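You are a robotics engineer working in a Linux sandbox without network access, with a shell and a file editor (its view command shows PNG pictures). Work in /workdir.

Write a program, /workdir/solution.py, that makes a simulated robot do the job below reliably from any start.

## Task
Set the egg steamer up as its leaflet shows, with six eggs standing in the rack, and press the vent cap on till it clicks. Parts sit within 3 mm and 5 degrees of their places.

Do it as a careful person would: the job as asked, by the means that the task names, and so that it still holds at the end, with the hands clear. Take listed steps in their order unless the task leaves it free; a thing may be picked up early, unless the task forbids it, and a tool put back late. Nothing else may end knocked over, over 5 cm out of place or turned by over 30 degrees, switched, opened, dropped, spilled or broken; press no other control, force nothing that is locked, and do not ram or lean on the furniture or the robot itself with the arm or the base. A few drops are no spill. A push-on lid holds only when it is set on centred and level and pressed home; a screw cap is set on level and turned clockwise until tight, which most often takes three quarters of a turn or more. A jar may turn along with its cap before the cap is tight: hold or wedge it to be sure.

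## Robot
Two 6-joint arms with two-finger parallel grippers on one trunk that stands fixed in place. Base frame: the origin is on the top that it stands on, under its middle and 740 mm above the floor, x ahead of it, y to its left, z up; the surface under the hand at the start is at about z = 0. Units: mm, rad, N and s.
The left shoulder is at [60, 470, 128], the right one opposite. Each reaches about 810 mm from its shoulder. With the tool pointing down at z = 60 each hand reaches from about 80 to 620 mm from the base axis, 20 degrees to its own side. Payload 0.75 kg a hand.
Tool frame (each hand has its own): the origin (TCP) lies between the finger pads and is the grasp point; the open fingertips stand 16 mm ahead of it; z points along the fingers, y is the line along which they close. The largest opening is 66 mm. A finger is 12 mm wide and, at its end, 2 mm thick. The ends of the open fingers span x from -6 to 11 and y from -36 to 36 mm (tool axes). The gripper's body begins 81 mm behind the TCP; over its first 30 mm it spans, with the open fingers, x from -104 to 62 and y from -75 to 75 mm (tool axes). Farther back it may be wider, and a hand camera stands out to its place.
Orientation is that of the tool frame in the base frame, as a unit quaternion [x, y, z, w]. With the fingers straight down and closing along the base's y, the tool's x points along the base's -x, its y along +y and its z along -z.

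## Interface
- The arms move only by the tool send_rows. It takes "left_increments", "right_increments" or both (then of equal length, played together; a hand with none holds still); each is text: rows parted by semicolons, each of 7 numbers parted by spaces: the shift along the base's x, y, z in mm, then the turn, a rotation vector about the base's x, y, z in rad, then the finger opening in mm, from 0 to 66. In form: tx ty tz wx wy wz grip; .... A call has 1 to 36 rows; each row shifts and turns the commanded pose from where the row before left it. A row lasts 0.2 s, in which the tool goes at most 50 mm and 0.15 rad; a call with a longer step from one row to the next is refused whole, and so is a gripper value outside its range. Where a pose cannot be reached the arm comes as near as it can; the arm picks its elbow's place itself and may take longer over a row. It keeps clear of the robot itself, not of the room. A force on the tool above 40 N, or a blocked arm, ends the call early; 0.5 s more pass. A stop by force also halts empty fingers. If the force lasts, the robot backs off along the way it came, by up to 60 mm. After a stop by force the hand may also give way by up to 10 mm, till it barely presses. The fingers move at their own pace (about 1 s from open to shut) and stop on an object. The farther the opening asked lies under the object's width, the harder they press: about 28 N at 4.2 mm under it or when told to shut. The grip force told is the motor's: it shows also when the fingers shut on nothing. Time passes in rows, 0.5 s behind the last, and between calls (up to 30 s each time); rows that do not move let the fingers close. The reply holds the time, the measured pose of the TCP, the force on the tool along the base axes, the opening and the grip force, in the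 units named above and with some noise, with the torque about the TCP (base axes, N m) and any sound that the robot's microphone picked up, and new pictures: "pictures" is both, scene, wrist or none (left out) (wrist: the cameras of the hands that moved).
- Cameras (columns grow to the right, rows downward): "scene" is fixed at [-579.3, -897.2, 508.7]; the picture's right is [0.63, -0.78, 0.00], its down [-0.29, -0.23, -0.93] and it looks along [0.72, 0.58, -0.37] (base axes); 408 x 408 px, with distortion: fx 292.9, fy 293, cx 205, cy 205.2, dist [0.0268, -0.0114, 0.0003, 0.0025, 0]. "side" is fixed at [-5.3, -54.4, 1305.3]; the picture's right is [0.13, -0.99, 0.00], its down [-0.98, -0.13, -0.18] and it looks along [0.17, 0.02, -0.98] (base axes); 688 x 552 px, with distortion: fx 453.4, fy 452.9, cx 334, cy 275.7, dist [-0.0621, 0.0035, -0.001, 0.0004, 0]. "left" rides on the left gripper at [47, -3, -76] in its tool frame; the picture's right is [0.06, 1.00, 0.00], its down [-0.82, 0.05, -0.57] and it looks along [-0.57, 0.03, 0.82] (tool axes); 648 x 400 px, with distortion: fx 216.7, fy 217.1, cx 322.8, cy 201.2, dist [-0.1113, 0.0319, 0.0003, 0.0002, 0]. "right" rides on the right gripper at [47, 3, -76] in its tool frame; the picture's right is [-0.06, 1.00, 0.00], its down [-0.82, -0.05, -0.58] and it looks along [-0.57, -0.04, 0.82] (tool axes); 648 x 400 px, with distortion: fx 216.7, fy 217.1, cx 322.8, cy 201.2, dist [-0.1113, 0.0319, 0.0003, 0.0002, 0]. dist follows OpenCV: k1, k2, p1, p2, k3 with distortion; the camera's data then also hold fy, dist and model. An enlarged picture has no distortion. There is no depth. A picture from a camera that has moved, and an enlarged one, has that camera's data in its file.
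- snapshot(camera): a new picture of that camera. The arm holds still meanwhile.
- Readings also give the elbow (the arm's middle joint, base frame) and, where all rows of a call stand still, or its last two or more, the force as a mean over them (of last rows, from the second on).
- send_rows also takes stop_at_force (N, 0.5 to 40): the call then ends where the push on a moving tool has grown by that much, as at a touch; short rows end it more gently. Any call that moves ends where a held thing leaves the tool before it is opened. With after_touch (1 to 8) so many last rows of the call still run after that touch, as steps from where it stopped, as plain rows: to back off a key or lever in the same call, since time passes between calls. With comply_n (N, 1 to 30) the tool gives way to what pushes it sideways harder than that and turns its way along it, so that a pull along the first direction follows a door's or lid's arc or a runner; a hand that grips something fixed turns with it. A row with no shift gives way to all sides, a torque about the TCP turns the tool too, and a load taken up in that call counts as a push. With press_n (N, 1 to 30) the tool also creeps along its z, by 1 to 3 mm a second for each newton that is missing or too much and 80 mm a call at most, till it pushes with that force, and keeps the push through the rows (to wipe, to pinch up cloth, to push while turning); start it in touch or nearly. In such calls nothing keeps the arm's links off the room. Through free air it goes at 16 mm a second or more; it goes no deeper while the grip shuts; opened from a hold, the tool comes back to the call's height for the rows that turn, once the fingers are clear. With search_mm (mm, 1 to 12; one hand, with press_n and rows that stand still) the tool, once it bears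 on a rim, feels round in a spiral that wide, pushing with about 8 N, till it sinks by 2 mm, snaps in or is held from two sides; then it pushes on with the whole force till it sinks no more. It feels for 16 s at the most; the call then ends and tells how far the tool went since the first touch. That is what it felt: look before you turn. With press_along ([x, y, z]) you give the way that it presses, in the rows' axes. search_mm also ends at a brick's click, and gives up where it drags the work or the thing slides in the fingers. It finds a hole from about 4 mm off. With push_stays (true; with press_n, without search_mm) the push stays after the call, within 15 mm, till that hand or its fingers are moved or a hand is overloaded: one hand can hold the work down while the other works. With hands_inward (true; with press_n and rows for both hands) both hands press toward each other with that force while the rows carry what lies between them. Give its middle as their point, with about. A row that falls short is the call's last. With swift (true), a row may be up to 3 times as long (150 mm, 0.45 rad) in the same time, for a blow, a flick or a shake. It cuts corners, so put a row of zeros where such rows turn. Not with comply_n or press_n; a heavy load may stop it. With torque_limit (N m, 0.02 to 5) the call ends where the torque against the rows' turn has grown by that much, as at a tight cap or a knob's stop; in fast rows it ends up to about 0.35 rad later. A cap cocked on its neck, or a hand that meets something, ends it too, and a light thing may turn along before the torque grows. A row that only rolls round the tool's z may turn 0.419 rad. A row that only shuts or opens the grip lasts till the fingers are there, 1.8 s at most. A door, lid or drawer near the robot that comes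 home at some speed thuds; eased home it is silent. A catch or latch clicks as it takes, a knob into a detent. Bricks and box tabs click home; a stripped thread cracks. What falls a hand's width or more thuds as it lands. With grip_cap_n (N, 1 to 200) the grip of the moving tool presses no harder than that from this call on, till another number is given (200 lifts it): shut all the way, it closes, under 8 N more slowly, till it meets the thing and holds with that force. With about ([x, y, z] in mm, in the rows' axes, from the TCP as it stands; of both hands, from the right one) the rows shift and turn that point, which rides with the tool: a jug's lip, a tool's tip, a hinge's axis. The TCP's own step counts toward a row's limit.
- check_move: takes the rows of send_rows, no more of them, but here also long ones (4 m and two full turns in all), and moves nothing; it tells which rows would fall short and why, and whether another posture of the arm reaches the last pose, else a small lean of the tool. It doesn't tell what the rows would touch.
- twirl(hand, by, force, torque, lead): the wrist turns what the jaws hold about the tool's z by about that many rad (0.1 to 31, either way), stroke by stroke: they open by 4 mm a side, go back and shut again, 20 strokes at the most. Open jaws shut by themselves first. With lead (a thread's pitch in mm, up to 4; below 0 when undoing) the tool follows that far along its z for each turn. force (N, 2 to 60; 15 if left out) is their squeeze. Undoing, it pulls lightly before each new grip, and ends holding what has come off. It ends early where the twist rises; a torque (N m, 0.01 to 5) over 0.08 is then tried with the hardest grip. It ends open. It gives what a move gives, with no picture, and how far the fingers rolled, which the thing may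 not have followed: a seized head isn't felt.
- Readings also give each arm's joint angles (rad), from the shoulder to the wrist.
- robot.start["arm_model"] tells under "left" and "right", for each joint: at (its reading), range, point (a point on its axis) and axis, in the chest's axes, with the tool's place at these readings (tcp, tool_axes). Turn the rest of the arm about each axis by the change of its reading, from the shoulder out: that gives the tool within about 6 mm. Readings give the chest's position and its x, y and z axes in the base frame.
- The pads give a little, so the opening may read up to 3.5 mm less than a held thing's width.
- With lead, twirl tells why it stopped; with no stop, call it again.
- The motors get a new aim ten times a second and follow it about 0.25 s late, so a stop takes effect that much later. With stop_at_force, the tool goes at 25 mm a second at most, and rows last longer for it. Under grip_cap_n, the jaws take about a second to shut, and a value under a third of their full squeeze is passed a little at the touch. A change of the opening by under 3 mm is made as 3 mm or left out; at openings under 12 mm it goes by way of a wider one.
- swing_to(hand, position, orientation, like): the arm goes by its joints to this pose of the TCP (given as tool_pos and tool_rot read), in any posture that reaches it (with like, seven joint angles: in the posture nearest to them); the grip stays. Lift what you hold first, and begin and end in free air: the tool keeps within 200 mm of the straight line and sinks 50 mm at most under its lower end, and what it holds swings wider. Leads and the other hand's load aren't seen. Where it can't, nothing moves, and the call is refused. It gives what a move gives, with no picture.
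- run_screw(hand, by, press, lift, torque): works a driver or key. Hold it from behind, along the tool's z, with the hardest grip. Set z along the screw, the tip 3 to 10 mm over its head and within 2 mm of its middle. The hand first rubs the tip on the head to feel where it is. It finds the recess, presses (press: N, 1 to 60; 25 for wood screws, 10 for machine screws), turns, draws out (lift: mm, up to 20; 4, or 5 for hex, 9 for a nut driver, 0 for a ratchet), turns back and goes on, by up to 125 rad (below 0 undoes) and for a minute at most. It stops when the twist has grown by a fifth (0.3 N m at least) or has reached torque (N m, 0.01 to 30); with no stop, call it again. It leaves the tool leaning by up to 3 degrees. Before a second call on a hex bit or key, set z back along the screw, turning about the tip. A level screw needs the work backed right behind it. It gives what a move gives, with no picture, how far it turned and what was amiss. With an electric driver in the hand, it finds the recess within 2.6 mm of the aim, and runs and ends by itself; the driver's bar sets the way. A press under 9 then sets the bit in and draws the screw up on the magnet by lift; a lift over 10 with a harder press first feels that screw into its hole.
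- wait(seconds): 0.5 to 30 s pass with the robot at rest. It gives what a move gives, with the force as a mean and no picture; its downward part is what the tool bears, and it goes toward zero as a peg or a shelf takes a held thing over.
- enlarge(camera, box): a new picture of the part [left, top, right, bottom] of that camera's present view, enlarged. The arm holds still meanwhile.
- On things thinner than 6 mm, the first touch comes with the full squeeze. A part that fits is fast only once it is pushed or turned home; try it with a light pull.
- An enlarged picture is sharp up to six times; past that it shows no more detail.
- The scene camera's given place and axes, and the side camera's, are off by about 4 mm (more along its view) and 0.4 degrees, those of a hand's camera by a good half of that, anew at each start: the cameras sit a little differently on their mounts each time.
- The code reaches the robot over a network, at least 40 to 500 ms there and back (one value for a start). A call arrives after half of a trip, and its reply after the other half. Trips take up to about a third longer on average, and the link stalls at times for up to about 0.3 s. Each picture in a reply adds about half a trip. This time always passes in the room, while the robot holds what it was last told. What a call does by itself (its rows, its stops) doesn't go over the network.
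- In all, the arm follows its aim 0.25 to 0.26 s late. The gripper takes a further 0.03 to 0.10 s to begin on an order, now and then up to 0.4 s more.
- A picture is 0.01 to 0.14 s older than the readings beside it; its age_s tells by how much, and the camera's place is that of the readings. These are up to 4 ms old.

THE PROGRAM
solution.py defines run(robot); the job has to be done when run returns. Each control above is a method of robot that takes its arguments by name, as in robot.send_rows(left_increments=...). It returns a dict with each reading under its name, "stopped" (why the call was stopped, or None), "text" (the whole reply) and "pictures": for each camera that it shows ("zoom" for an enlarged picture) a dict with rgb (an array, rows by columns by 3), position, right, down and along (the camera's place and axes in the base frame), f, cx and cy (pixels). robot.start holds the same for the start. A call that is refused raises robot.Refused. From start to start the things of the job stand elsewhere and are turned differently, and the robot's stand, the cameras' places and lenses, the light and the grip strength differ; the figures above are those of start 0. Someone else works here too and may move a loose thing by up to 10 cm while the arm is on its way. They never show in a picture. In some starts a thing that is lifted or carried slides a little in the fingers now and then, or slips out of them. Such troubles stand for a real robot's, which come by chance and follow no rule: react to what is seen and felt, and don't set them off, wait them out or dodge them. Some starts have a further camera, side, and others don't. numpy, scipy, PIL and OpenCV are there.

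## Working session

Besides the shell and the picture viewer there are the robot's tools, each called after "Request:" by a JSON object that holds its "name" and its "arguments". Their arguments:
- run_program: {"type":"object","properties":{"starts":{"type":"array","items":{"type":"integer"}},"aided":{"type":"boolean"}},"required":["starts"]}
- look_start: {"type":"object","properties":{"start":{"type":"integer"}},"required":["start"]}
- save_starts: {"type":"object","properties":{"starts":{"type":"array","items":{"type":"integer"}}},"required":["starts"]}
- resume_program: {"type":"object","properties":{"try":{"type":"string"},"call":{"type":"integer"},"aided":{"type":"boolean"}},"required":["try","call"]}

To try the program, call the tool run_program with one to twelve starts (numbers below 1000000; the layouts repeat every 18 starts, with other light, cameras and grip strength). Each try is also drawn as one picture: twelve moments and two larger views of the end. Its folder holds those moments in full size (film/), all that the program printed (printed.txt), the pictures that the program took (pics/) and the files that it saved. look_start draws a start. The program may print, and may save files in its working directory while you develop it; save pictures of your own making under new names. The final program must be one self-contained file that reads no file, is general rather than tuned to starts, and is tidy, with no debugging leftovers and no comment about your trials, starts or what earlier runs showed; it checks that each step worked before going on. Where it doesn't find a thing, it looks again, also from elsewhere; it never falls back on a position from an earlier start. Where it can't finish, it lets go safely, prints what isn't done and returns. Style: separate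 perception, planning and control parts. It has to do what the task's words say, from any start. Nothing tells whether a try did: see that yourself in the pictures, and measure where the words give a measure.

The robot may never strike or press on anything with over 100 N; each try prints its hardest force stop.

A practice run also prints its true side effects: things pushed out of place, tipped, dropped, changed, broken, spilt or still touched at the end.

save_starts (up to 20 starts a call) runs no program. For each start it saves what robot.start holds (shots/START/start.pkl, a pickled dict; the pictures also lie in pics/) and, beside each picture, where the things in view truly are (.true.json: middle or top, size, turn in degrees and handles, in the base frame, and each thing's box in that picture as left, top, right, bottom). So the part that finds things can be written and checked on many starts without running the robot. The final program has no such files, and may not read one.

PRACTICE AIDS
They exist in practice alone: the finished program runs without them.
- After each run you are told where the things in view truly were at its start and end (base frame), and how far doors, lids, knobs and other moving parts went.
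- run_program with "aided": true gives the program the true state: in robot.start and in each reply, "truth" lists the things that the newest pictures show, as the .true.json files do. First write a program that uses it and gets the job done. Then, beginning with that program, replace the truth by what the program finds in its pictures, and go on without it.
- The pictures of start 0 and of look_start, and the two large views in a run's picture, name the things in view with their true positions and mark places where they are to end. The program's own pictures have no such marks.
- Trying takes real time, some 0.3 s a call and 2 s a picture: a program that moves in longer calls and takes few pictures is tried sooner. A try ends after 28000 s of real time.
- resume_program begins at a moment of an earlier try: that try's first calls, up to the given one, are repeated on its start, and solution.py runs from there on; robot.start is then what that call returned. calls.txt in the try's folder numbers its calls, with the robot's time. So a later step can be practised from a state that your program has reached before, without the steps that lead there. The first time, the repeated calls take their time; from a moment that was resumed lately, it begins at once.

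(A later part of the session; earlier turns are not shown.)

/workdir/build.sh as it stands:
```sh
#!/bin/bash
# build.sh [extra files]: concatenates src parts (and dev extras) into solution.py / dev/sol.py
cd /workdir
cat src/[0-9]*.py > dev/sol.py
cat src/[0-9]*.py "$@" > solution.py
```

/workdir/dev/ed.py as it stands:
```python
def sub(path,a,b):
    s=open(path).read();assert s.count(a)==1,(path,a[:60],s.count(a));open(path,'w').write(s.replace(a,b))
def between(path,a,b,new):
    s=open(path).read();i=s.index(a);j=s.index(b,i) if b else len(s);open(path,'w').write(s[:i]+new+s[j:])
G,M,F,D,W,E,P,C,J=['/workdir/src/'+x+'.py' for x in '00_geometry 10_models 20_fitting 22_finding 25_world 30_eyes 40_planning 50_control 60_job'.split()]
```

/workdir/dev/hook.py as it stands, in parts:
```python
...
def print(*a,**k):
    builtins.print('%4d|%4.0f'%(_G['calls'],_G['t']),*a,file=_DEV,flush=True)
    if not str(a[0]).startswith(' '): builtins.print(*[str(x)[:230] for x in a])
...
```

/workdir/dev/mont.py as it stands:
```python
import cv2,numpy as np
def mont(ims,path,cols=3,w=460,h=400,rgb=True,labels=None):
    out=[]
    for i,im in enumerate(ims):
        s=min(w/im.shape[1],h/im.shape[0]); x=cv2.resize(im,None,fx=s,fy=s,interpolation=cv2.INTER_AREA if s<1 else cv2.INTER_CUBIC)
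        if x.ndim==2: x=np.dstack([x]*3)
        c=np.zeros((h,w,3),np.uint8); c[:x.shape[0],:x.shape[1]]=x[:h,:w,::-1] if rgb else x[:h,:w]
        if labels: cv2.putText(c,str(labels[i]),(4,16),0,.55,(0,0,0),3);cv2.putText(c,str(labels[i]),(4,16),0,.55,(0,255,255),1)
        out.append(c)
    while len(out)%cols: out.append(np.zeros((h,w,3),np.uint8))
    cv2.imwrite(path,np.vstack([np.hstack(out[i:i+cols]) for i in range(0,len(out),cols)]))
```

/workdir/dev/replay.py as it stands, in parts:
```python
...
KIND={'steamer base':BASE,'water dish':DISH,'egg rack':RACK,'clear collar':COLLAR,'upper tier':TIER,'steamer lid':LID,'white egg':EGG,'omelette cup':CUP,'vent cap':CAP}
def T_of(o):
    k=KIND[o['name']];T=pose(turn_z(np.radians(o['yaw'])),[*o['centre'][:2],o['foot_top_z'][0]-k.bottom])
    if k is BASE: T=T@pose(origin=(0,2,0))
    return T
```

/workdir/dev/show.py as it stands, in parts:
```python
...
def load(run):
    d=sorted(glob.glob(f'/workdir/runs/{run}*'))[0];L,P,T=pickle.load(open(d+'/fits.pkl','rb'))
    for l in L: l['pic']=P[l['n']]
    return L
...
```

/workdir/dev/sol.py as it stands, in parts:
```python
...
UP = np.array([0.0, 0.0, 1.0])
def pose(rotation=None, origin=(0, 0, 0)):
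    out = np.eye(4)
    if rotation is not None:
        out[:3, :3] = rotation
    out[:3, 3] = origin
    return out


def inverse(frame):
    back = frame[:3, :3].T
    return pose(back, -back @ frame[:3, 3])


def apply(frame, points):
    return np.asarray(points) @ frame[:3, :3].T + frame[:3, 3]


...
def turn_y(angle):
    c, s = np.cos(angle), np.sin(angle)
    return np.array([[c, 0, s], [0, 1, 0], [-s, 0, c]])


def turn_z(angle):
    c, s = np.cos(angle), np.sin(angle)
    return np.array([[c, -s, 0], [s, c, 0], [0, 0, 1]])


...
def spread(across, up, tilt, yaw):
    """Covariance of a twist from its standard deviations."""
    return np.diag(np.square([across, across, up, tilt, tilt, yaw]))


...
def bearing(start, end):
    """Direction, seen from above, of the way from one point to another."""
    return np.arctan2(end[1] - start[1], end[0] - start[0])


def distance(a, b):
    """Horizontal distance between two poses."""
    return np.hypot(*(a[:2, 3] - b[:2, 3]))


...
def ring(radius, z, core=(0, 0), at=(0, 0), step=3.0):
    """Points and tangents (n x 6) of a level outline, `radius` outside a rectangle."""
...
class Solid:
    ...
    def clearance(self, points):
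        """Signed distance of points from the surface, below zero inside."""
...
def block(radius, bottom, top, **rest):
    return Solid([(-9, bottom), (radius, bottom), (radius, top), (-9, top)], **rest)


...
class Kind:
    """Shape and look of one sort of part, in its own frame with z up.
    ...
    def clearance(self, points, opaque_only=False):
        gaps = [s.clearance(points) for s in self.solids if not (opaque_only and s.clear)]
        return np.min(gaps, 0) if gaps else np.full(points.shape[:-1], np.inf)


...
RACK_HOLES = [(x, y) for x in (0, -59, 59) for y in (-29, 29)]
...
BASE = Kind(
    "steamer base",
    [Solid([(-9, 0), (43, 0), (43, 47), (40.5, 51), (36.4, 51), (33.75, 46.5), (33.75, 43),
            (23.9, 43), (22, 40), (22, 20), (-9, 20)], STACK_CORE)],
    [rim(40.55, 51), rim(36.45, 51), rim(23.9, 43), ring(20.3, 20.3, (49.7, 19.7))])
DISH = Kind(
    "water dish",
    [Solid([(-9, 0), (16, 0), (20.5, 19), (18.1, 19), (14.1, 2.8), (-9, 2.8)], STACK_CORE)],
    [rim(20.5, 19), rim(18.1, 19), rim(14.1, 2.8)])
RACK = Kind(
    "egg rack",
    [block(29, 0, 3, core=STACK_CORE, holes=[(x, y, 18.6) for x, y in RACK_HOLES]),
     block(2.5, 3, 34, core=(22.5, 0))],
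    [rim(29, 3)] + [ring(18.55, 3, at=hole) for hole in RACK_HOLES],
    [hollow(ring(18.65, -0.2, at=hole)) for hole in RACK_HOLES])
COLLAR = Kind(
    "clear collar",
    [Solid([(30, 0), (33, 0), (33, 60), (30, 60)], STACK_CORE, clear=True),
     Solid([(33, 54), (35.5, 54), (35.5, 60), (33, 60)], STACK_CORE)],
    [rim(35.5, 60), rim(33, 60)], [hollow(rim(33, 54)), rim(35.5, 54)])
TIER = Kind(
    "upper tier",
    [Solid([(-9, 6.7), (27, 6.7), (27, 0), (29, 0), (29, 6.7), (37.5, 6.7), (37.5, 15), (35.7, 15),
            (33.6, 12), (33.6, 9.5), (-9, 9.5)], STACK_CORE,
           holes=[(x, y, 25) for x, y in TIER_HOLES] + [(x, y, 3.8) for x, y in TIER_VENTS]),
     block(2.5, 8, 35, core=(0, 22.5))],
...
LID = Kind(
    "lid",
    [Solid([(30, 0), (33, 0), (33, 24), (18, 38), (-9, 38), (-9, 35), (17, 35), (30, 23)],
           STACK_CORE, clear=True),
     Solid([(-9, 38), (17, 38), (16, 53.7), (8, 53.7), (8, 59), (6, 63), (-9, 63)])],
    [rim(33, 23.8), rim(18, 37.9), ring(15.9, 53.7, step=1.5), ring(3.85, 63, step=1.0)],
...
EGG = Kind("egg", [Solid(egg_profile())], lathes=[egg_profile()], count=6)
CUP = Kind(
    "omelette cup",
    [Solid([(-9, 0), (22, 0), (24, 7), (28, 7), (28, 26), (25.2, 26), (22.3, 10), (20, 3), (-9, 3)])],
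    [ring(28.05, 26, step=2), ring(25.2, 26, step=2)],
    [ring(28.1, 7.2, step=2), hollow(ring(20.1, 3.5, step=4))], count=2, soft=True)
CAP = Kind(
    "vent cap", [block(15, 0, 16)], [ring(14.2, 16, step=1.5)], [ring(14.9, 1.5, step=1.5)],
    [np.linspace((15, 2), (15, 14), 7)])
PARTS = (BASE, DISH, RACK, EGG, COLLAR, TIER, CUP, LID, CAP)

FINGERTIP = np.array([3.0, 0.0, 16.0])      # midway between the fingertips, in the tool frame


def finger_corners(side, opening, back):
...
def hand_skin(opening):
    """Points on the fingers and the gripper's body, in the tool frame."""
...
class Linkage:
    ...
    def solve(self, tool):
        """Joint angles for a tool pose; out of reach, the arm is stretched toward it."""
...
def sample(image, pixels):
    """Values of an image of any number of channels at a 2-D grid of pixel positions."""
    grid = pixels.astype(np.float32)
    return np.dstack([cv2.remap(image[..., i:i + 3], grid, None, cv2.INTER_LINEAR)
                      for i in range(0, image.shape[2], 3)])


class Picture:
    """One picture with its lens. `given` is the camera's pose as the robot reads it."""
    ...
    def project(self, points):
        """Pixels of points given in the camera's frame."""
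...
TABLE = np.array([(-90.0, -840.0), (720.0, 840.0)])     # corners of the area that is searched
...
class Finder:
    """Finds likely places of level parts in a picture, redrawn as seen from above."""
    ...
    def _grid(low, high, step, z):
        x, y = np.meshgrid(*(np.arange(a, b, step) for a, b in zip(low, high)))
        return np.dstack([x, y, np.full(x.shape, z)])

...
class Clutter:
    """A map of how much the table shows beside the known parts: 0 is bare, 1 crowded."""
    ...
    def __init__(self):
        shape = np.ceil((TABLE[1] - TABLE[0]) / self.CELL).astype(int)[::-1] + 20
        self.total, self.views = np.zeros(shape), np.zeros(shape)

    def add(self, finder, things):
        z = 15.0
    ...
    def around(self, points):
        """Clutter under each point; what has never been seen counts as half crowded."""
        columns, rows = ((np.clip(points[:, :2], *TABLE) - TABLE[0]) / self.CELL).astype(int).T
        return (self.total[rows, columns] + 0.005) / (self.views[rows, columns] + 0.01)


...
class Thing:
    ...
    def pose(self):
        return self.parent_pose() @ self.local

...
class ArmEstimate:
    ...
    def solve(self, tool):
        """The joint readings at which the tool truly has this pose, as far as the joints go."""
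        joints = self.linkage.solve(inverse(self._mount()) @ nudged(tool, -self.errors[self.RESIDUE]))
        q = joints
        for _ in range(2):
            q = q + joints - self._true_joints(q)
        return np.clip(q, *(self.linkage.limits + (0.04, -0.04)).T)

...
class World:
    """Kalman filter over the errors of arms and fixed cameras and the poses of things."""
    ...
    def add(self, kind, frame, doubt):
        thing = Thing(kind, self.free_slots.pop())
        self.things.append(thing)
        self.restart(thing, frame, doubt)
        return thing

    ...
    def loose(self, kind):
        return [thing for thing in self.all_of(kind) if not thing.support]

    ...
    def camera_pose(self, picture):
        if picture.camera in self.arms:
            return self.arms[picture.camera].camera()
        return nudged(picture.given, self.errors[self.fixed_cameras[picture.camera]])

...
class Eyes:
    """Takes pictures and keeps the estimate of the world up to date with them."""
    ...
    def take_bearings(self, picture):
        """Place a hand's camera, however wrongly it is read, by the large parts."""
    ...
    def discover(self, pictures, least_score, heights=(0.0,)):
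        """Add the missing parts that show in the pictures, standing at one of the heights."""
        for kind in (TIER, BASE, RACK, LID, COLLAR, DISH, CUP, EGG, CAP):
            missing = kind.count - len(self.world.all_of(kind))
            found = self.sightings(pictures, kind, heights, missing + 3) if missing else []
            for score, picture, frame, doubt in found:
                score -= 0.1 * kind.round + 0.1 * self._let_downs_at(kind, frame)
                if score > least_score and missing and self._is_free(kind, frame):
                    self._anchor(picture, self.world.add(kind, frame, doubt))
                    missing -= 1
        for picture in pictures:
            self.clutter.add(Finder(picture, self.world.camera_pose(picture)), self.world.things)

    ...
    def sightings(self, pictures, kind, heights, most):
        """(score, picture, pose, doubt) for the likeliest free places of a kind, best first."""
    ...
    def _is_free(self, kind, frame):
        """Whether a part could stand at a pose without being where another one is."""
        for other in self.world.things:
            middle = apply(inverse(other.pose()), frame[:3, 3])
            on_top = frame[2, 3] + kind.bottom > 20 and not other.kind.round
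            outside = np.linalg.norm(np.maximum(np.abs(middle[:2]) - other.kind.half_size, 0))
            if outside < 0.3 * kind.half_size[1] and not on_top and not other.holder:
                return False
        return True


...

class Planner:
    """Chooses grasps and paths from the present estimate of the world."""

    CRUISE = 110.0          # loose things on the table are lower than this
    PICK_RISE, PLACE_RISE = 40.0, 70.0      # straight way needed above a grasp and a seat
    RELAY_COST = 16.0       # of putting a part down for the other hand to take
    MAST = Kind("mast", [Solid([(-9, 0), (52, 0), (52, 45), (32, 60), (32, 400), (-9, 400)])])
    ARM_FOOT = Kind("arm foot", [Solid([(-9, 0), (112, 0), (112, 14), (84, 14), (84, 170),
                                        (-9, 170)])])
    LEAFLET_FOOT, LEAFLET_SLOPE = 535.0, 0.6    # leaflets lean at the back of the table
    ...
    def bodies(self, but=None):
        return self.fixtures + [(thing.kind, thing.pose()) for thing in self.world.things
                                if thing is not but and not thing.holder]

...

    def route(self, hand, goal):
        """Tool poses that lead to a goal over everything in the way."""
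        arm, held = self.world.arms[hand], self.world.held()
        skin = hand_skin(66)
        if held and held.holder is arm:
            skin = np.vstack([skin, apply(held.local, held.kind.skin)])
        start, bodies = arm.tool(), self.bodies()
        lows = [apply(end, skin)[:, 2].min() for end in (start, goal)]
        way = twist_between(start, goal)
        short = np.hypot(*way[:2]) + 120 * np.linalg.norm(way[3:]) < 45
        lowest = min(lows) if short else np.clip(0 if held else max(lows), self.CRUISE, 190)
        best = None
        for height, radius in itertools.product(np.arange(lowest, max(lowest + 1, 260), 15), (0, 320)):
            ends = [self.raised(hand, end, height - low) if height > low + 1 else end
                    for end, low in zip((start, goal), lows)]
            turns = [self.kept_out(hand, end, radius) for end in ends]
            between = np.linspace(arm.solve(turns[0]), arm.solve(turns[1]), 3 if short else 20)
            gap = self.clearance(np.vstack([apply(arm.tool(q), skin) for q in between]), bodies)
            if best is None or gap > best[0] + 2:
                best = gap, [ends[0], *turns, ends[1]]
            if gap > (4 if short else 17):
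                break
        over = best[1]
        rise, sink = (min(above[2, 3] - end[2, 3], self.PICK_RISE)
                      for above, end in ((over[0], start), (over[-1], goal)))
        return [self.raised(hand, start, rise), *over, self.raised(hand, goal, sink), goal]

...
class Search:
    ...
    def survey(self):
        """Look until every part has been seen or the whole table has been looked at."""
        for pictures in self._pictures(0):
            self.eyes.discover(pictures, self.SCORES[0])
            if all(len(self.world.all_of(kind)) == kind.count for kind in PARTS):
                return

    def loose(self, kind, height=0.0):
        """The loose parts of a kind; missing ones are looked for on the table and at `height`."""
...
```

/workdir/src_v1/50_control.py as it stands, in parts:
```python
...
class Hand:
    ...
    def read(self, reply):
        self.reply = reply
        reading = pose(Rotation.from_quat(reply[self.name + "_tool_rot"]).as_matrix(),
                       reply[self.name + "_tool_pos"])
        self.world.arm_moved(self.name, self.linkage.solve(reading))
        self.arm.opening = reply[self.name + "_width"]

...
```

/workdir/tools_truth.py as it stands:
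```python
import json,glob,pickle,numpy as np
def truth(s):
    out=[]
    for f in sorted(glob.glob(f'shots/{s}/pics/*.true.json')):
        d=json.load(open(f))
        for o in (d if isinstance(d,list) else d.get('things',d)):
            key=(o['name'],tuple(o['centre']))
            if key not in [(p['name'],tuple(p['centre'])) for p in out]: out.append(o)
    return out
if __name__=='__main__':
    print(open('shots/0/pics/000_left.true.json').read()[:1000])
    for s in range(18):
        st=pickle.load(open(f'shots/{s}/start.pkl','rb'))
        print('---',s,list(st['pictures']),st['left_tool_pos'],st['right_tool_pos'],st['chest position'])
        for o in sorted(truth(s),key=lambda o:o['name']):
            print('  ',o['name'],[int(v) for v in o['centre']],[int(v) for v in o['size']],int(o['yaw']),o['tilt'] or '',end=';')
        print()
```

```bash
cd /workdir && sed -n '1,/^class Clutter/p' src/22_finding.py; cat dev/replay.py | head -60; ls runs | grep ^013; cat dev/collect.py
```

```text
# =============================================================================
# Perception: searching a picture
# =============================================================================

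TABLE = np.array([(-90.0, -840.0), (720.0, 840.0)])     # corners of the area that is searched

# Bounds on log(red / green) and log(blue / green) for the small parts.
COLOURS = {EGG: ((-0.15, 0.2), (-0.3, 0.15)), CUP: ((0.5, 4), (0.1, 3)),
           CAP: ((-0.1, 0.55), (-4, -0.6))}


class Finder:
    """Finds likely places of level parts in a picture, redrawn as seen from above."""

    CELL, BORDER = 3.0, 50      # size of a cell of the map; blank cells round it

    def __init__(self, picture, camera_pose):
        self.picture, self.to_camera = picture, inverse(camera_pose)
        self.eye = camera_pose[:3, 3]
        grid = self._grid(*TABLE, 20, 0)
        steep = np.linalg.norm(grid - self.eye, axis=2) < 1.7 * self.eye[2]
        shown = grid[picture.shows(apply(self.to_camera, grid)) & steep][:, :2]
        self.low, self.high = ((shown.min(0), shown.max(0) + 20) if len(shown)
                               else (TABLE[0], TABLE[0] + 20))

    @staticmethod
    def _grid(low, high, step, z):
        x, y = np.meshgrid(*(np.arange(a, b, step) for a, b in zip(low, high)))
        return np.dstack([x, y, np.full(x.shape, z)])

    def cast(self, points, z):
        """Where the lines of sight through points meet a level plane."""
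        rays = points - self.eye
        return self.eye[:2] + rays[..., :2] * (z - self.eye[2]) / np.minimum(rays[..., 2:], -1)

    def from_above(self, z):
        """The picture's colours on a level plane in half cells, and where they are known."""
        points = apply(self.to_camera, self._grid(self.low, self.high, self.CELL / 2, z))
        known = cv2.erode(np.uint8(self.picture.shows(points)), np.ones((7, 7)))
        return sample(self.picture.rgb, self.picture.project(points)) * known[..., None], known

    def _directions(self, z):
        colours, known = self.from_above(z)
        field = direction_field(*edge_field(colours)) * cv2.erode(known, np.ones((9, 9)))[..., None]
        field = cv2.GaussianBlur(field, (0, 0), 1.7)[::2, ::2]
        return np.pad(field, ((self.BORDER,) * 2, (self.BORDER,) * 2, (0, 0)))

    def _template(self, kind, frame, z):
        """Cell offsets and directions of a part's outline, cast onto a level plane."""
        edges = kind.outline(apply(inverse(frame), self.eye))
        edges = edges[::len(edges) // 70 + 1]
        flat = self.cast(apply(frame, [edges[:, :3], edges[:, :3] + 0.1 * edges[:, 3:]]), z)
        offsets = np.round((flat[0] - frame[:2, 3]) / self.CELL).astype(int)
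        return (np.clip(offsets, -self.BORDER, self.BORDER),
                -doubled(unit(flat[1] - flat[0])).astype(np.float32) / len(edges))

    def places(self, kind, height, most):
        """The best (match, pose) pairs for a part whose origin is at `height`."""
        z = height + (np.median(kind.edges[:, 2]) if len(kind.edges) else 0)
        field = self._directions(z)
        shape = np.array(field.shape[:2]) - 2 * self.BORDER
        yaws = [0.0] if kind.round else np.arange(30) * np.pi / 30
        match = np.zeros((len(yaws), *shape), np.float32)
        patch = int((0.2 if kind.round else 0.45) * (self.eye[2] - z) / self.CELL)
        for row, column in itertools.product(*(range(0, n, patch) for n in shape)):
            size = np.minimum(patch, shape - (row, column))
            middle = self.low + self.CELL * (np.array([column, row]) + size[::-1] / 2)
            windows = np.lib.stride_tricks.sliding_window_view(field, size, (0, 1))
            for layer, yaw in zip(match, yaws):
                offsets, directions = self._template(kind, pose(turn_z(yaw), (*middle, height)), z)
                columns, rows = (offsets + (column, row) + self.BORDER).T
                layer[row:row + size[0], column:column + size[1]] = np.tensordot(
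                    directions, windows[rows, columns], 2)
        best = match.max(0)
        peaks = np.argwhere((best == cv2.dilate(best, np.ones((11, 11)))) & (best > 0.06))
        found = []
        for row, column in peaks[np.argsort(-best[tuple(peaks.T)])][:40 * most]:
            frame = pose(turn_z(yaws[match[:, row, column].argmax()]),
                         (*(self.low + self.CELL * np.array([column, row])), height))
            if len(found) < most and self.has_colour(kind, frame):
                found.append((best[row, column], frame))
        return found

    def has_colour(self, kind, frame):
        """Whether the middle of a small part, were it at this pose, has the part's colour."""
        if kind not in COLOURS:
            return True
        points = frame[:3, 3] + ring(0.55 * kind.radius, max(0, kind.top + kind.bottom - 6))[:, :3]
        points = apply(self.to_camera, points)
        tones = np.log(sample(self.picture.rgb, self.picture.project(points)[None])[0] + 4.0)
        ratios = tones[:, ::2] - tones[:, 1:2]
        low, high = np.transpose(COLOURS[kind])
        fitting = ((ratios > low) & (ratios < high)).all(1) & self.picture.shows(points)
        if kind is EGG:
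            fitting &= tones[:, 1] > np.log(0.8 * np.median(self.picture.rgb[::9, ::9, 1]) + 4)
        return fitting.mean() > 0.7


class Clutter:
import sys;sys.path.insert(0,'/workdir/dev');sys.path.insert(0,'/workdir')
import sol,pickle,glob,time,json
from sol import *
from mont import mont
from tools_truth import truth
np.set_printoptions(suppress=True,linewidth=200,precision=2)
KIND={'steamer base':BASE,'water dish':DISH,'egg rack':RACK,'clear collar':COLLAR,'upper tier':TIER,'steamer lid':LID,'white egg':EGG,'omelette cup':CUP,'vent cap':CAP}
def T_of(o):
    k=KIND[o['name']];T=pose(turn_z(np.radians(o['yaw'])),[*o['centre'][:2],o['foot_top_z'][0]-k.bottom])
    if k is BASE: T=T@pose(origin=(0,2,0))
    return T
013_start0
013_start1
013_start10
013_start11
013_start13
013_start2
013_start4
013_start5
013_start6
013_start7
013_start8
013_start9


import pickle
def run(robot):
    J=Job(robot);W=J.world;out=[];truth={}
    def keep(camera,reply,key):
        d=dict(reply['pictures'][key]);d['rgb']=cv2.imencode('.png',d['rgb'])[1]
        out.append(dict(cam=camera,pic=d,q=W.arms[camera].q.copy() if camera in W.arms else None))
        for o in reply.get('truth',[]): truth[(o['name'],tuple(o['centre']))]=o
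    for h in J.hands.values(): J.park(h)
    r=robot.snapshot(camera='side');keep('side',r,'side');print([k for k in r])
    lens=J.eyes.lenses['side']
    for y in(-520,-170,170,520):
        px=lens.project(apply(inverse(lens.given),np.array([(x,y+d,0) for x in(-30,680) for d in(-300,300)])))
        lo,hi=np.maximum(px.min(0),0),np.minimum(px.max(0),lens.size)
        keep('side',robot.enlarge(camera='side',box=[int(v) for v in(*lo,*hi)]),'zoom')
    for h in J.hands.values():
        s=np.sign(h.linkage.shoulder[1])
        for x,y in((300,660),(430,400),(400,100),(160,130)):
            J.travel(h,J.planner.viewpoint(h.name,np.array([x,y*s,0.]),400,0,0.15))
            r=robot.snapshot(camera=h.name);keep(h.name,r,h.name)
        J.park(h)
    start={k:v for k,v in robot.start.items()}
    pickle.dump(dict(start=start,pics=out,truth=list(truth.values())),open('survey.pkl','wb'))
    print([(o['cam'],cv2.imdecode(o['pic']['rgb'],1).shape) for o in out[:3]],h.reply.keys())
```

```bash
cd /workdir && cat > dev/scene.py <<'E'
"""Offline world from runs/013 survey + truth"""
from replay import *
def scene(n,cams=('side',)):
    S=pickle.load(open(f'/workdir/runs/013_start{n}/survey.pkl','rb'))
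    W=World(S['start']);C=Clutter();others=[]
    for o in S['truth']:
        if o['name'] in KIND:
            T=T_of(o)
            if KIND[o['name']] is EGG and o['tilt']>45: T=pose(turn_z(-1.2)@turn_y(1.52),o['centre'])
            if all(distance(T,t.pose())>10 for t in W.things): W.add(KIND[o['name']],T,spread(1,1,.01,.01))
        else: others.append(o)
    for i,o in enumerate(S['pics']):
        if (o['cam']=='side')!=('side' in cams) or i==0: continue
        p=Picture(o['cam'],dict(o['pic'],rgb=cv2.imdecode(o['pic']['rgb'],1)))
        if o['q'] is not None: W.arms[o['cam']].q=o['q'];Eyes.take_bearings(type('E',(Eyes,),{'__init__':lambda s:setattr(s,'world',W)})(),p)
        C.add(Finder(p,W.camera_pose(p)),W.things)
    return W,C,others,S
if __name__=='__main__':
    rows=[]
    for n in map(int,sys.argv[1:]):
        W,C,O,S=scene(n);W2,C2,_,_=scene(n,('hand',))
        p=Picture('side',dict(S['pics'][0]['pic'],rgb=cv2.imdecode(S['pics'][0]['pic']['rgb'],1)))
        g=Finder._grid(np.array([-90,-700.]),np.array([720,840.]),3,15.)
        img=np.uint8(sample(p.rgb,p.project(apply(inverse(p.given),g))))[...,::-1]
        ms=[img]
        for c in(C,C2):
            m=c.around(g.reshape(-1,3)).reshape(g.shape[:2]);ms.append(cv2.applyColorMap(np.uint8(255*np.clip(m,0,1)),cv2.COLORMAP_JET))
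        rows.append(np.hstack([m.transpose(1,0,2)[::-1,::-1] for m in ms]))
    cv2.imwrite('/workdir/tmp/m0.png',np.vstack(rows))
E
./build.sh dev/hook.py; cd dev && python scene.py 2 4 9 13
```

```text
(no output)
```

View /workdir/tmp/m0.png

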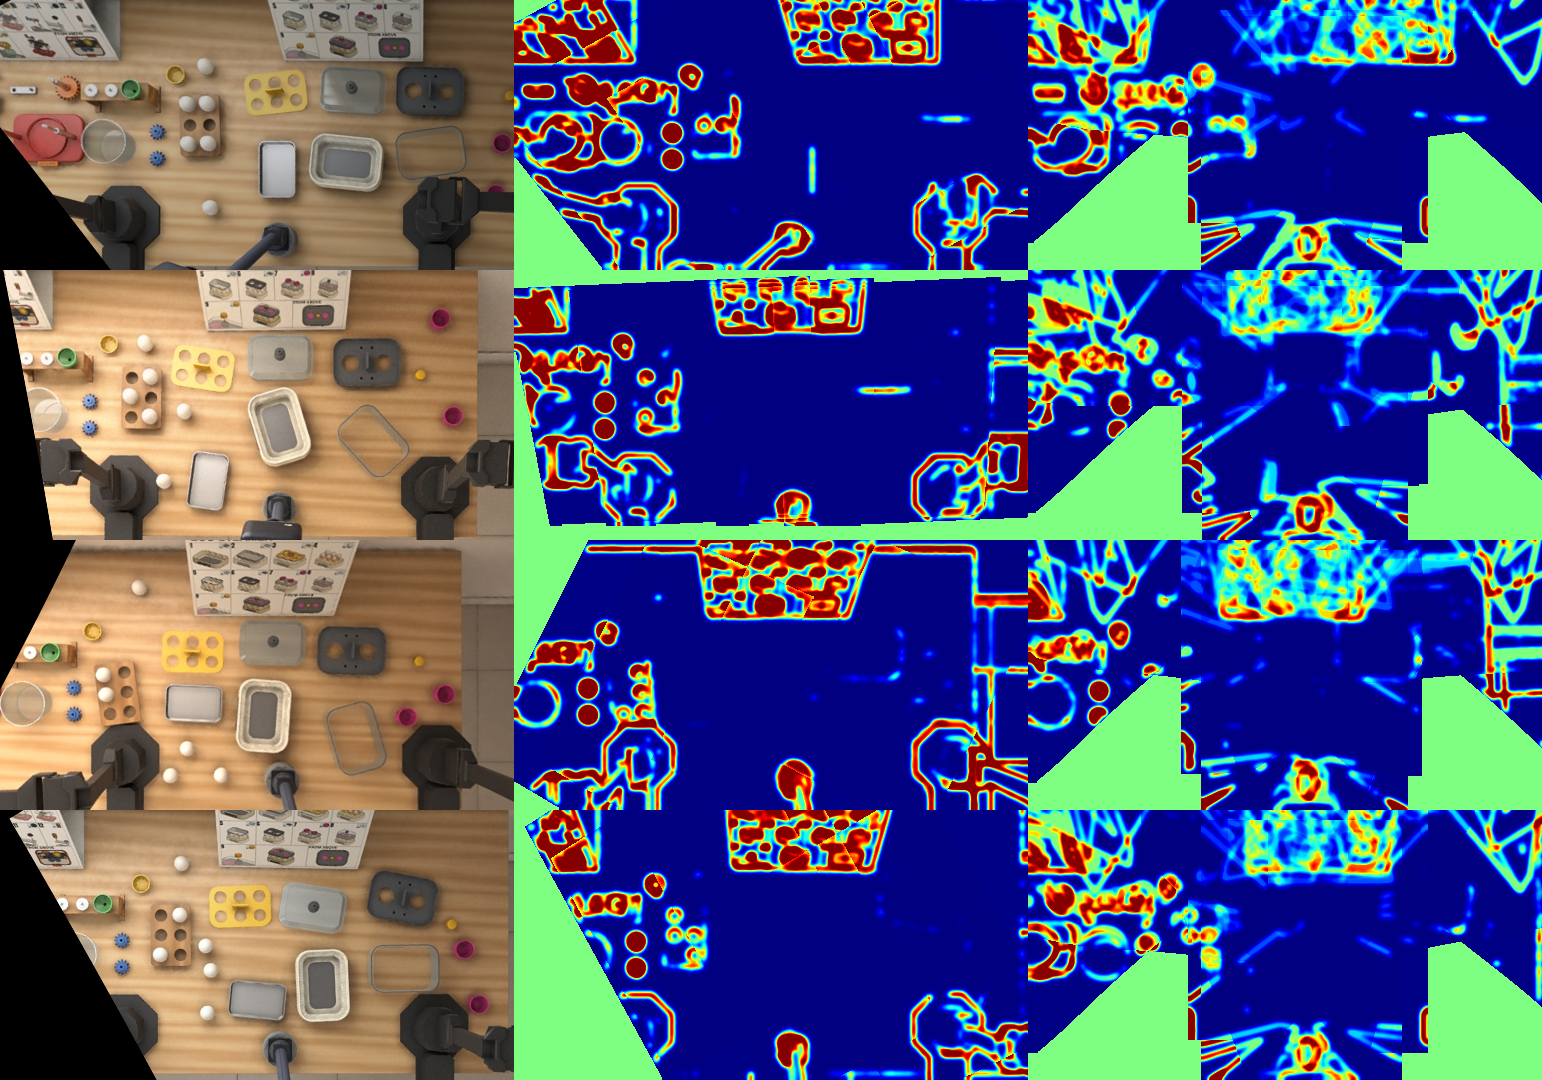

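```bash
cd /workdir && cat > tmp/st1.py <<'E'
import sys;sys.path.insert(0,'/workdir/dev')
from scene import *
ims=[]
for n in (4,9):
    W,C,O,S=scene(n)
    o=[o for o in O if 'stand' in o['name']][0];print(o)
    T=pose(turn_z(np.radians(o['yaw'])),(*o['centre'][:2],0))
    for i in (4,6):
        d=S['pics'][i];p=Picture(d['cam'],dict(d['pic'],rgb=cv2.imdecode(d['pic']['rgb'],1)))
        if d['q'] is not None: W.arms[d['cam']].q=d['q'];Eyes.take_bearings(type('E',(Eyes,),{'__init__':lambda s:setattr(s,'world',W)})(),p)
        g=Finder._grid(np.array([-130,-100.]),np.array([130,100.]),0.4,22.)
        img=np.uint8(sample(p.rgb,p.project(apply(inverse(W.camera_pose(p))@T,g))))[...,::-1].copy()
        E=np.vstack([ring(1,22,(91,59))]+[ring(19.2,22,at=h) for h in RACK_HOLES])
        for e in E: cv2.circle(img,tuple(np.int32((e[:2]+(130,100))/.4)),1,(0,255,0),-1)
        ims.append(img)
cv2.imwrite('/workdir/tmp/m0.png',np.vstack([np.hstack(ims[:2]),np.hstack(ims[2:])]))
E
python tmp/st1.py; python - <<'E'
import sys;sys.path.insert(0,'/workdir')
from tools_truth import truth
for s in range(18):
    t=truth(s);t=t if isinstance(t,list) else list(t.values())
    print(s,[(o['centre'],o['yaw'],o['size']) for o in t if 'stand' in o['name']][:2])
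E
```

```text
{'name': 'wooden egg stand', 'centre': [332.0, 414.0, 11.0], 'size': [184.0, 120.0, 22.0], 'yaw': -1.0, 'tilt': 0, 'foot_top_z': [0.0, 22.0]}
{'name': 'wooden egg stand', 'centre': [259.0, 490.0, 11.0], 'size': [184.0, 120.0, 22.0], 'yaw': 7.0, 'tilt': 0, 'foot_top_z': [0.0, 22.0]}
0 []
1 []
2 []
3 []
4 [([332.0, 414.0, 11.0], -1.0, [184.0, 120.0, 22.0])]
5 []
6 []
7 []
8 [([350.0, 396.0, 11.0], -2.0, [184.0, 120.0, 22.0])]
9 [([259.0, 490.0, 11.0], 7.0, [184.0, 120.0, 22.0])]
10 [([348.0, 412.0, 11.0], -2.0, [184.0, 120.0, 22.0])]
11 []
12 []
13 []
14 []
15 []
16 [([340.0, 370.0, 11.0], 0.0, [184.0, 120.0, 22.0])]
17 [([335.0, 443.0, 11.0], -3.0, [184.0, 120.0, 22.0])]
```

View /workdir/tmp/m0.png

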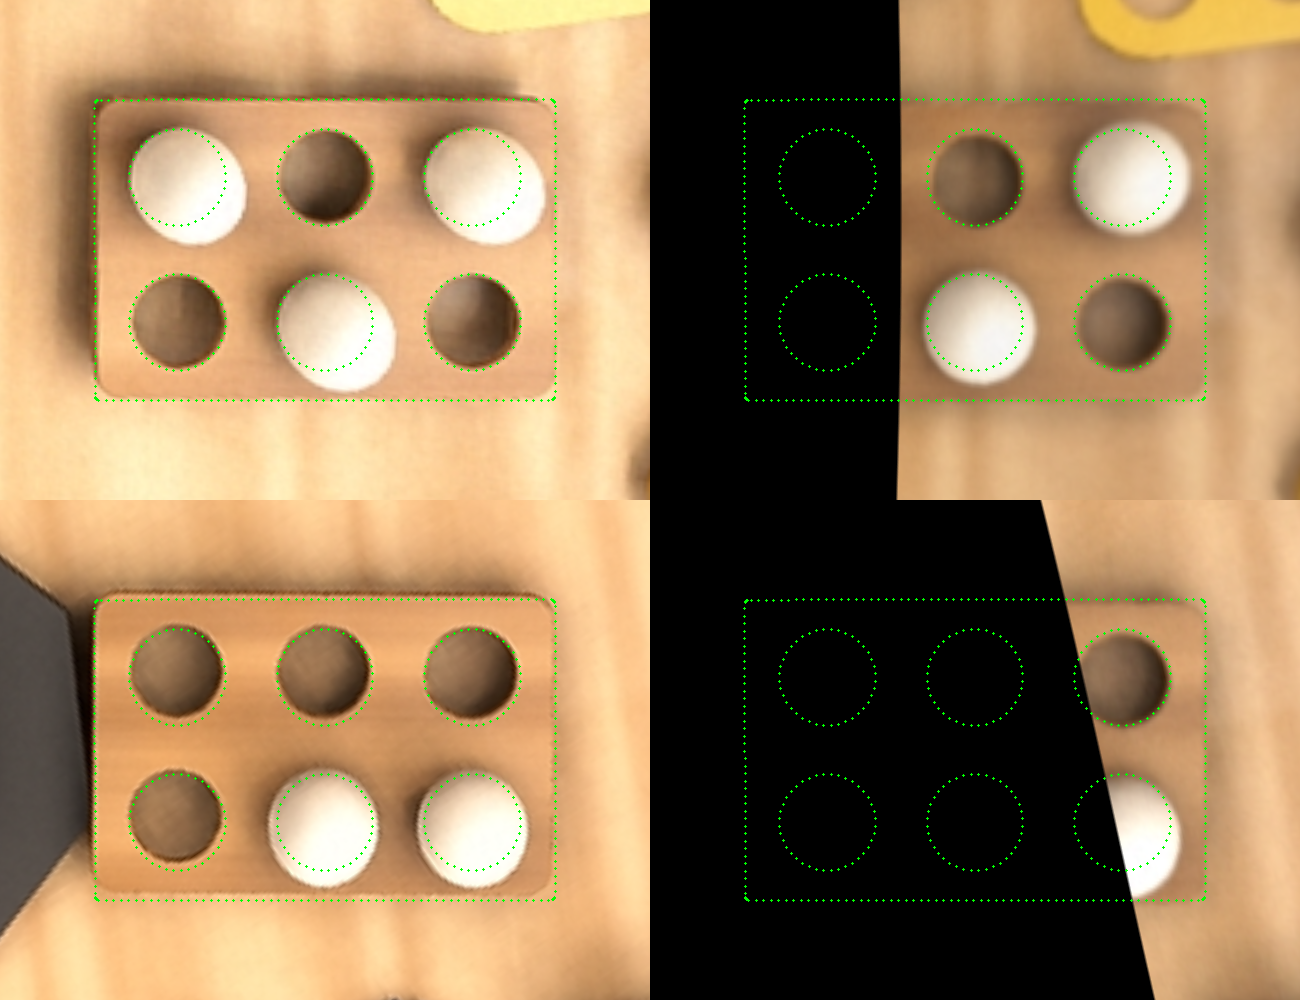

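```bash
cd /workdir && cat src/00_geometry.py | sed -n 1,118p
```

```text
"""Set the egg steamer up as its leaflet shows.

Order of work: water dish, egg rack, six eggs, clear collar, upper tier, two
omelette cups, lid, vent cap (pressed on until it clicks).

The file has five parts:
  models      shapes of the steamer's parts, of the hand and of the arm
  perception  finds parts in pictures and fits their edges; one Kalman filter
              holds their poses together with the errors of arms and cameras
  planning    chooses hand, grasp and path, free of collisions
  control     moves the soft arms to within a millimetre and works the fingers
  job         picks, places and checks each part, and recovers from mishaps

Lengths are in mm, angles in rad. A pose is a 4 x 4 matrix. A twist is a shift
and a rotation vector, six numbers, taken about a stated point.
"""
import contextlib
import itertools
from collections import Counter
from dataclasses import dataclass, replace

import cv2
import numpy as np
from scipy.spatial.transform import Rotation

UP = np.array([0.0, 0.0, 1.0])


def pose(rotation=None, origin=(0, 0, 0)):
    out = np.eye(4)
    if rotation is not None:
        out[:3, :3] = rotation
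    out[:3, 3] = origin
    return out


def inverse(frame):
    back = frame[:3, :3].T
    return pose(back, -back @ frame[:3, 3])


def apply(frame, points):
    return np.asarray(points) @ frame[:3, :3].T + frame[:3, 3]


def turn(vector):
    return cv2.Rodrigues(np.array(vector, float))[0]


def turn_y(angle):
    c, s = np.cos(angle), np.sin(angle)
    return np.array([[c, 0, s], [0, 1, 0], [-s, 0, c]])


def turn_z(angle):
    c, s = np.cos(angle), np.sin(angle)
    return np.array([[c, -s, 0], [s, c, 0], [0, 0, 1]])


def nudged(frame, twist):
    """The frame moved by a twist about its own origin, in its parent's axes."""
    return pose(turn(twist[3:]) @ frame[:3, :3], frame[:3, 3] + twist[:3])


def shifted(frame, shift):
    return pose(frame[:3, :3], frame[:3, 3] + shift)


def twist_between(start, end):
    spin = Rotation.from_matrix(end[:3, :3] @ start[:3, :3].T).as_rotvec()
    return np.r_[end[:3, 3] - start[:3, 3], spin]


def lever(about, point):
    """Matrix that restates a twist about one point as a twist about another."""
    x, y, z = np.asarray(point, float) - about
    out = np.eye(6)
    out[:3, 3:] = [[0, z, -y], [-z, 0, x], [y, -x, 0]]
    return out


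def in_parent_axes(frame):
    """Matrix that restates a twist in the frame's axes in those of its parent."""
    return np.kron(np.eye(2), frame[:3, :3])


def spread(across, up, tilt, yaw):
    """Covariance of a twist from its standard deviations."""
    return np.diag(np.square([across, across, up, tilt, tilt, yaw]))


def unit(vectors):
    return vectors / (np.linalg.norm(vectors, axis=-1, keepdims=True) + 1e-12)


def wrapped(angle, period=2 * np.pi):
    return (angle + period / 2) % period - period / 2


def heading(frame):
    return np.arctan2(frame[1, 0], frame[0, 0])


def lean(frame):
    """Angle between the frame's z axis and the vertical."""
    return np.arccos(np.clip(frame[2, 2], -1, 1))


def bearing(start, end):
    """Direction, seen from above, of the way from one point to another."""
    return np.arctan2(end[1] - start[1], end[0] - start[0])


def distance(a, b):
    """Horizontal distance between two poses."""
    return np.hypot(*(a[:2, 3] - b[:2, 3]))
```

```bash
cd /workdir && cp -r src tmp/src_032 && cat > tmp/e2.py <<'E'
import sys; sys.path.insert(0,'dev')
from ed import *
sub(G,'''import numpy as np
''','''import numpy as np
from scipy.ndimage import gaussian_filter1d
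from scipy.sparse import coo_matrix
from scipy.sparse.csgraph import dijkstra
''')
sub(M,'''PARTS = (BASE, DISH, RACK, EGG, COLLAR, TIER, CUP, LID, CAP)
''','''PARTS = (BASE, DISH, RACK, EGG, COLLAR, TIER, CUP, LID, CAP)
EGG_STAND = Kind(
    "egg stand", [block(12, 0, 22, core=(80, 48))],
    [ring(12, 22, (80, 48), step=4.0)] + [ring(18.7, 22, at=hole) for hole in RACK_HOLES])
''')
sub(D,'''class Finder:''','''def level_grid(low, high, step, z):
    """Points (rows by columns by 3) that cover a level rectangle."""
    x, y = np.meshgrid(*(np.arange(a, b, step) for a, b in zip(low, high)))
    return np.dstack([x, y, np.full(x.shape, z)])


class Finder:''')
sub(D,'''    @staticmethod
    def _grid(low, high, step, z):
        x, y = np.meshgrid(*(np.arange(a, b, step) for a, b in zip(low, high)))
        return np.dstack([x, y, np.full(x.shape, z)])

''','')
s=open(D).read().replace('self._grid(','level_grid(');open(D,'w').write(s)
sub(D,'''        self.total, self.views = np.zeros(shape), np.zeros(shape)
''','''        self.total, self.views = np.zeros(shape), np.zeros(shape)
        self.stand = None       # pose of the wooden egg stand, which hardly shows on wood
''')
sub(D,'''        columns, rows = ((np.clip(points[:, :2], *TABLE) - TABLE[0]) / self.CELL).astype(int).T
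''','''        cells = ((np.clip(points[..., :2], *TABLE) - TABLE[0]) / self.CELL).astype(int)
        columns, rows = cells[..., 0], cells[..., 1]
''')
sub(E,'''        for picture in pictures:
            self.clutter.add(''','''        if self.clutter.stand is None and self.world.loose(EGG):
            found = self.sightings(pictures, EGG_STAND, [0.0], 2)
            if found and found[0][0] > self.GOOD_SCORE:
                self.clutter.stand = found[0][2]
        for picture in pictures:
            self.clutter.add(''')
sub(E,'''        for other in self.world.things:
            middle = apply(''','''        for other in self.world.things:
            if kind is EGG_STAND and other.kind is EGG:
                continue
            middle = apply(''')
sub(P,'''class Planner:
''','''class Terrain:
    """The heights of what stands on the table, and the way that keeps lowest over them."""

    CELL = 5.0
    BESIDE, ABOVE = 9.0, 8.0    # room that is kept from things
    LOWEST = 16.0               # height at which the bare table is crossed
    HARMLESS_FALL = 20.0
    SLOPE = 1.5                 # of the way up and down
    POINTS = level_grid(*TABLE, CELL, 0)

    def __init__(self, heights, bodies):
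        self.heights = np.float32(heights)
        for kind, frame in bodies:
            points = apply(frame, kind.skin)
            levels = 2 * np.ceil(points[:, 2] / 2)
            for level in np.unique(levels):
                hull = cv2.convexHull(self._cells(points[levels >= level]))
                layer = cv2.fillPoly(np.zeros_like(self.heights), [hull], level)
                self.heights = np.maximum(self.heights, layer)

    def _cells(self, points):
        return np.int32(np.round((points[..., :2] - TABLE[0]) / self.CELL))

    def _disc(self, radius):
        offsets = np.arange(-(radius // self.CELL), radius // self.CELL + 1) * self.CELL
        return np.uint8(np.hypot(offsets, offsets[:, None]) <= radius)

    def _passing_heights(self, load):
        """For each cell, the least height of a point round which the points `load` are carried."""
        reach, ground = np.hypot(*load[:, :2].T), np.maximum(self.heights, self.LOWEST - self.ABOVE)
        radii = (0, 10, 16, 21, 26, 32, 40, 50, 65, 85, 110, 140, 180)
        return self.ABOVE + np.max(
            [cv2.dilate(ground, self._disc(outer + self.BESIDE)) - load[reach >= inner, 2].min()
             for inner, outer in zip(radii, radii[1:]) if inner < reach.max()], 0)

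    def _cheapest_cells(self, costs, start, goal):
        """The cells (rows, columns) of the cheapest way between two points."""
        numbers = np.arange(costs.size).reshape(costs.shape)
        steps = np.array([(0, 1), (1, 0), (1, 1), (1, -1), (1, 2), (2, 1), (1, -2), (2, -1)])
        here = numbers[2:-2, 2:-2].reshape(-1, 1)
        there = here + steps @ (costs.shape[1], 1)
        weights = np.hypot(*steps.T) * (costs.flat[here] + costs.flat[there])
        links = coo_matrix((weights.ravel(), (here.repeat(len(steps)), there.ravel())), (costs.size,) * 2)
        inner = np.subtract(costs.shape, 3)
        first, last = (numbers[tuple(np.clip(self._cells(end)[::-1], 2, inner))] for end in (start, goal))
        following = dijkstra(links.tocsr(), False, last, return_predecessors=True)[1]
        way = [first]
        while way[-1] != last:
            way.append(following[way[-1]])
        return np.unravel_index(way, costs.shape)

    def way(self, start, goal, load, tolls):
        """Evenly spaced points from above `start` to above `goal`; `tolls` adds a cost to each cell."""
        passing = self._passing_heights(load)
        fall = passing + load[:, 2].min() - cv2.erode(self.heights, self._disc(10))
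        costs = 1 + tolls + 0.02 * passing + 0.15 * np.maximum(0, fall - self.HARMLESS_FALL)
        corners = self.POINTS[self._cheapest_cells(cv2.GaussianBlur(costs, (0, 0), 1.5), start, goal)]
        corners = np.vstack([start, corners[1:-1], goal])[:, :2]
        along = np.r_[0, np.cumsum(np.linalg.norm(np.diff(corners, axis=0), axis=1) + 1e-6)]
        marks = np.linspace(0, along[-1], 12 + int(along[-1] / 8))
        points = np.transpose([np.interp(marks, along, axis) for axis in corners.T])
        points[1:-1] = gaussian_filter1d(points, 1.2, axis=0, mode="nearest")[1:-1]
        columns, rows = np.clip(self._cells(points), 0, np.subtract(passing.shape[::-1], 1)).T
        ramps = self.SLOPE * np.maximum(0, np.abs(marks - marks[:, None]) - self.CELL)
        return np.c_[points, (passing[rows, columns] - ramps).max(1)]


class Planner:
''')
sub(P,'''    def route(self, hand, goal):
        """Tool poses that lead to a goal over everything in the way."""
        arm, held = self.world.arms[hand], self.world.held()
        skin = hand_skin(66)
''','''    def terrain(self, ends):
        """What a way between two points has to clear; unknown things are taken to be tall."""
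        points, stand = Terrain.POINTS, self.clutter.stand
        stands = [] if stand is None else [(EGG_STAND, stand @ pose(turn_z(0)))]
        unknown = self.clutter.around(points) >= 0.5
        for end in ends:
            unknown &= np.linalg.norm(points - end * (1, 1, 0), axis=2) > 45
        for kind, frame in self.fixtures + stands:
            unknown &= kind.clearance(apply(inverse(frame), points + 10 * UP)) > 25
        heights = np.where(unknown, self.CRUISE, 0 if stands else EGG_STAND.top)
        return Terrain(heights, stands + [body for body in self.bodies() if body not in self.fixtures])

    def low_route(self, thing, goal):
        """Tool poses that carry a small part so low that a fall would not harm it, or None."""
        arm, shoulder = thing.holder, thing.holder.linkage.shoulder
        skin = np.vstack([hand_skin(arm.opening), apply(thing.local, thing.kind.skin)])
        middle, first, last = thing.local[:3, 3], arm.q, arm.solve(goal)
        ends = np.array([apply(arm.tool(), middle), apply(goal, middle)])
        load = np.vstack([(skin - middle) @ arm.tool(q)[:3, :3].T for q in np.linspace(first, last, 7)])
        tolls = np.maximum(0, np.linalg.norm(Terrain.POINTS - shoulder, axis=2)
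                           - max(520, *np.linalg.norm(ends * (1, 1, 0) - shoulder, axis=1)) - 10)
        for _, frame in self.fixtures:
            tolls += np.maximum(0, 215 - np.linalg.norm(Terrain.POINTS - frame[:3, 3], axis=2)) / 8
        points = self.terrain(ends).way(*ends, load, tolls)
        tools = []
        for point, share in zip(points, (1 - np.cos(np.linspace(0, np.pi, len(points)))) / 2):
            tool = arm.tool(first + share * (last - first))
            rotation = turn_z(bearing(shoulder, point) - bearing(shoulder, apply(tool, middle))) @ tool[:3, :3]
            tools.append(pose(rotation, point - rotation @ middle))
        tools = tools[int(points[0, 2] < ends[0, 2]):-1 if points[-1, 2] < ends[1, 2] else None] + [goal]
        postures = np.array([arm.solve(tool) for tool in tools])
        swept = np.vstack([apply(tool, skin) for tool in tools])
        if (min(map(arm.linkage.margin, postures)) < 0.045 or np.abs(np.diff(postures, axis=0)).max() > 1
                or self.clearance(swept, self.bodies()) < 0.5):
            return None
        return tools

    def route(self, hand, goal):
        """Tool poses that lead to a goal over everything in the way."""
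        arm, held = self.world.arms[hand], self.world.held()
        skin = hand_skin(66)
''')
E
python tmp/e2.py
```

```text
(no output)
```

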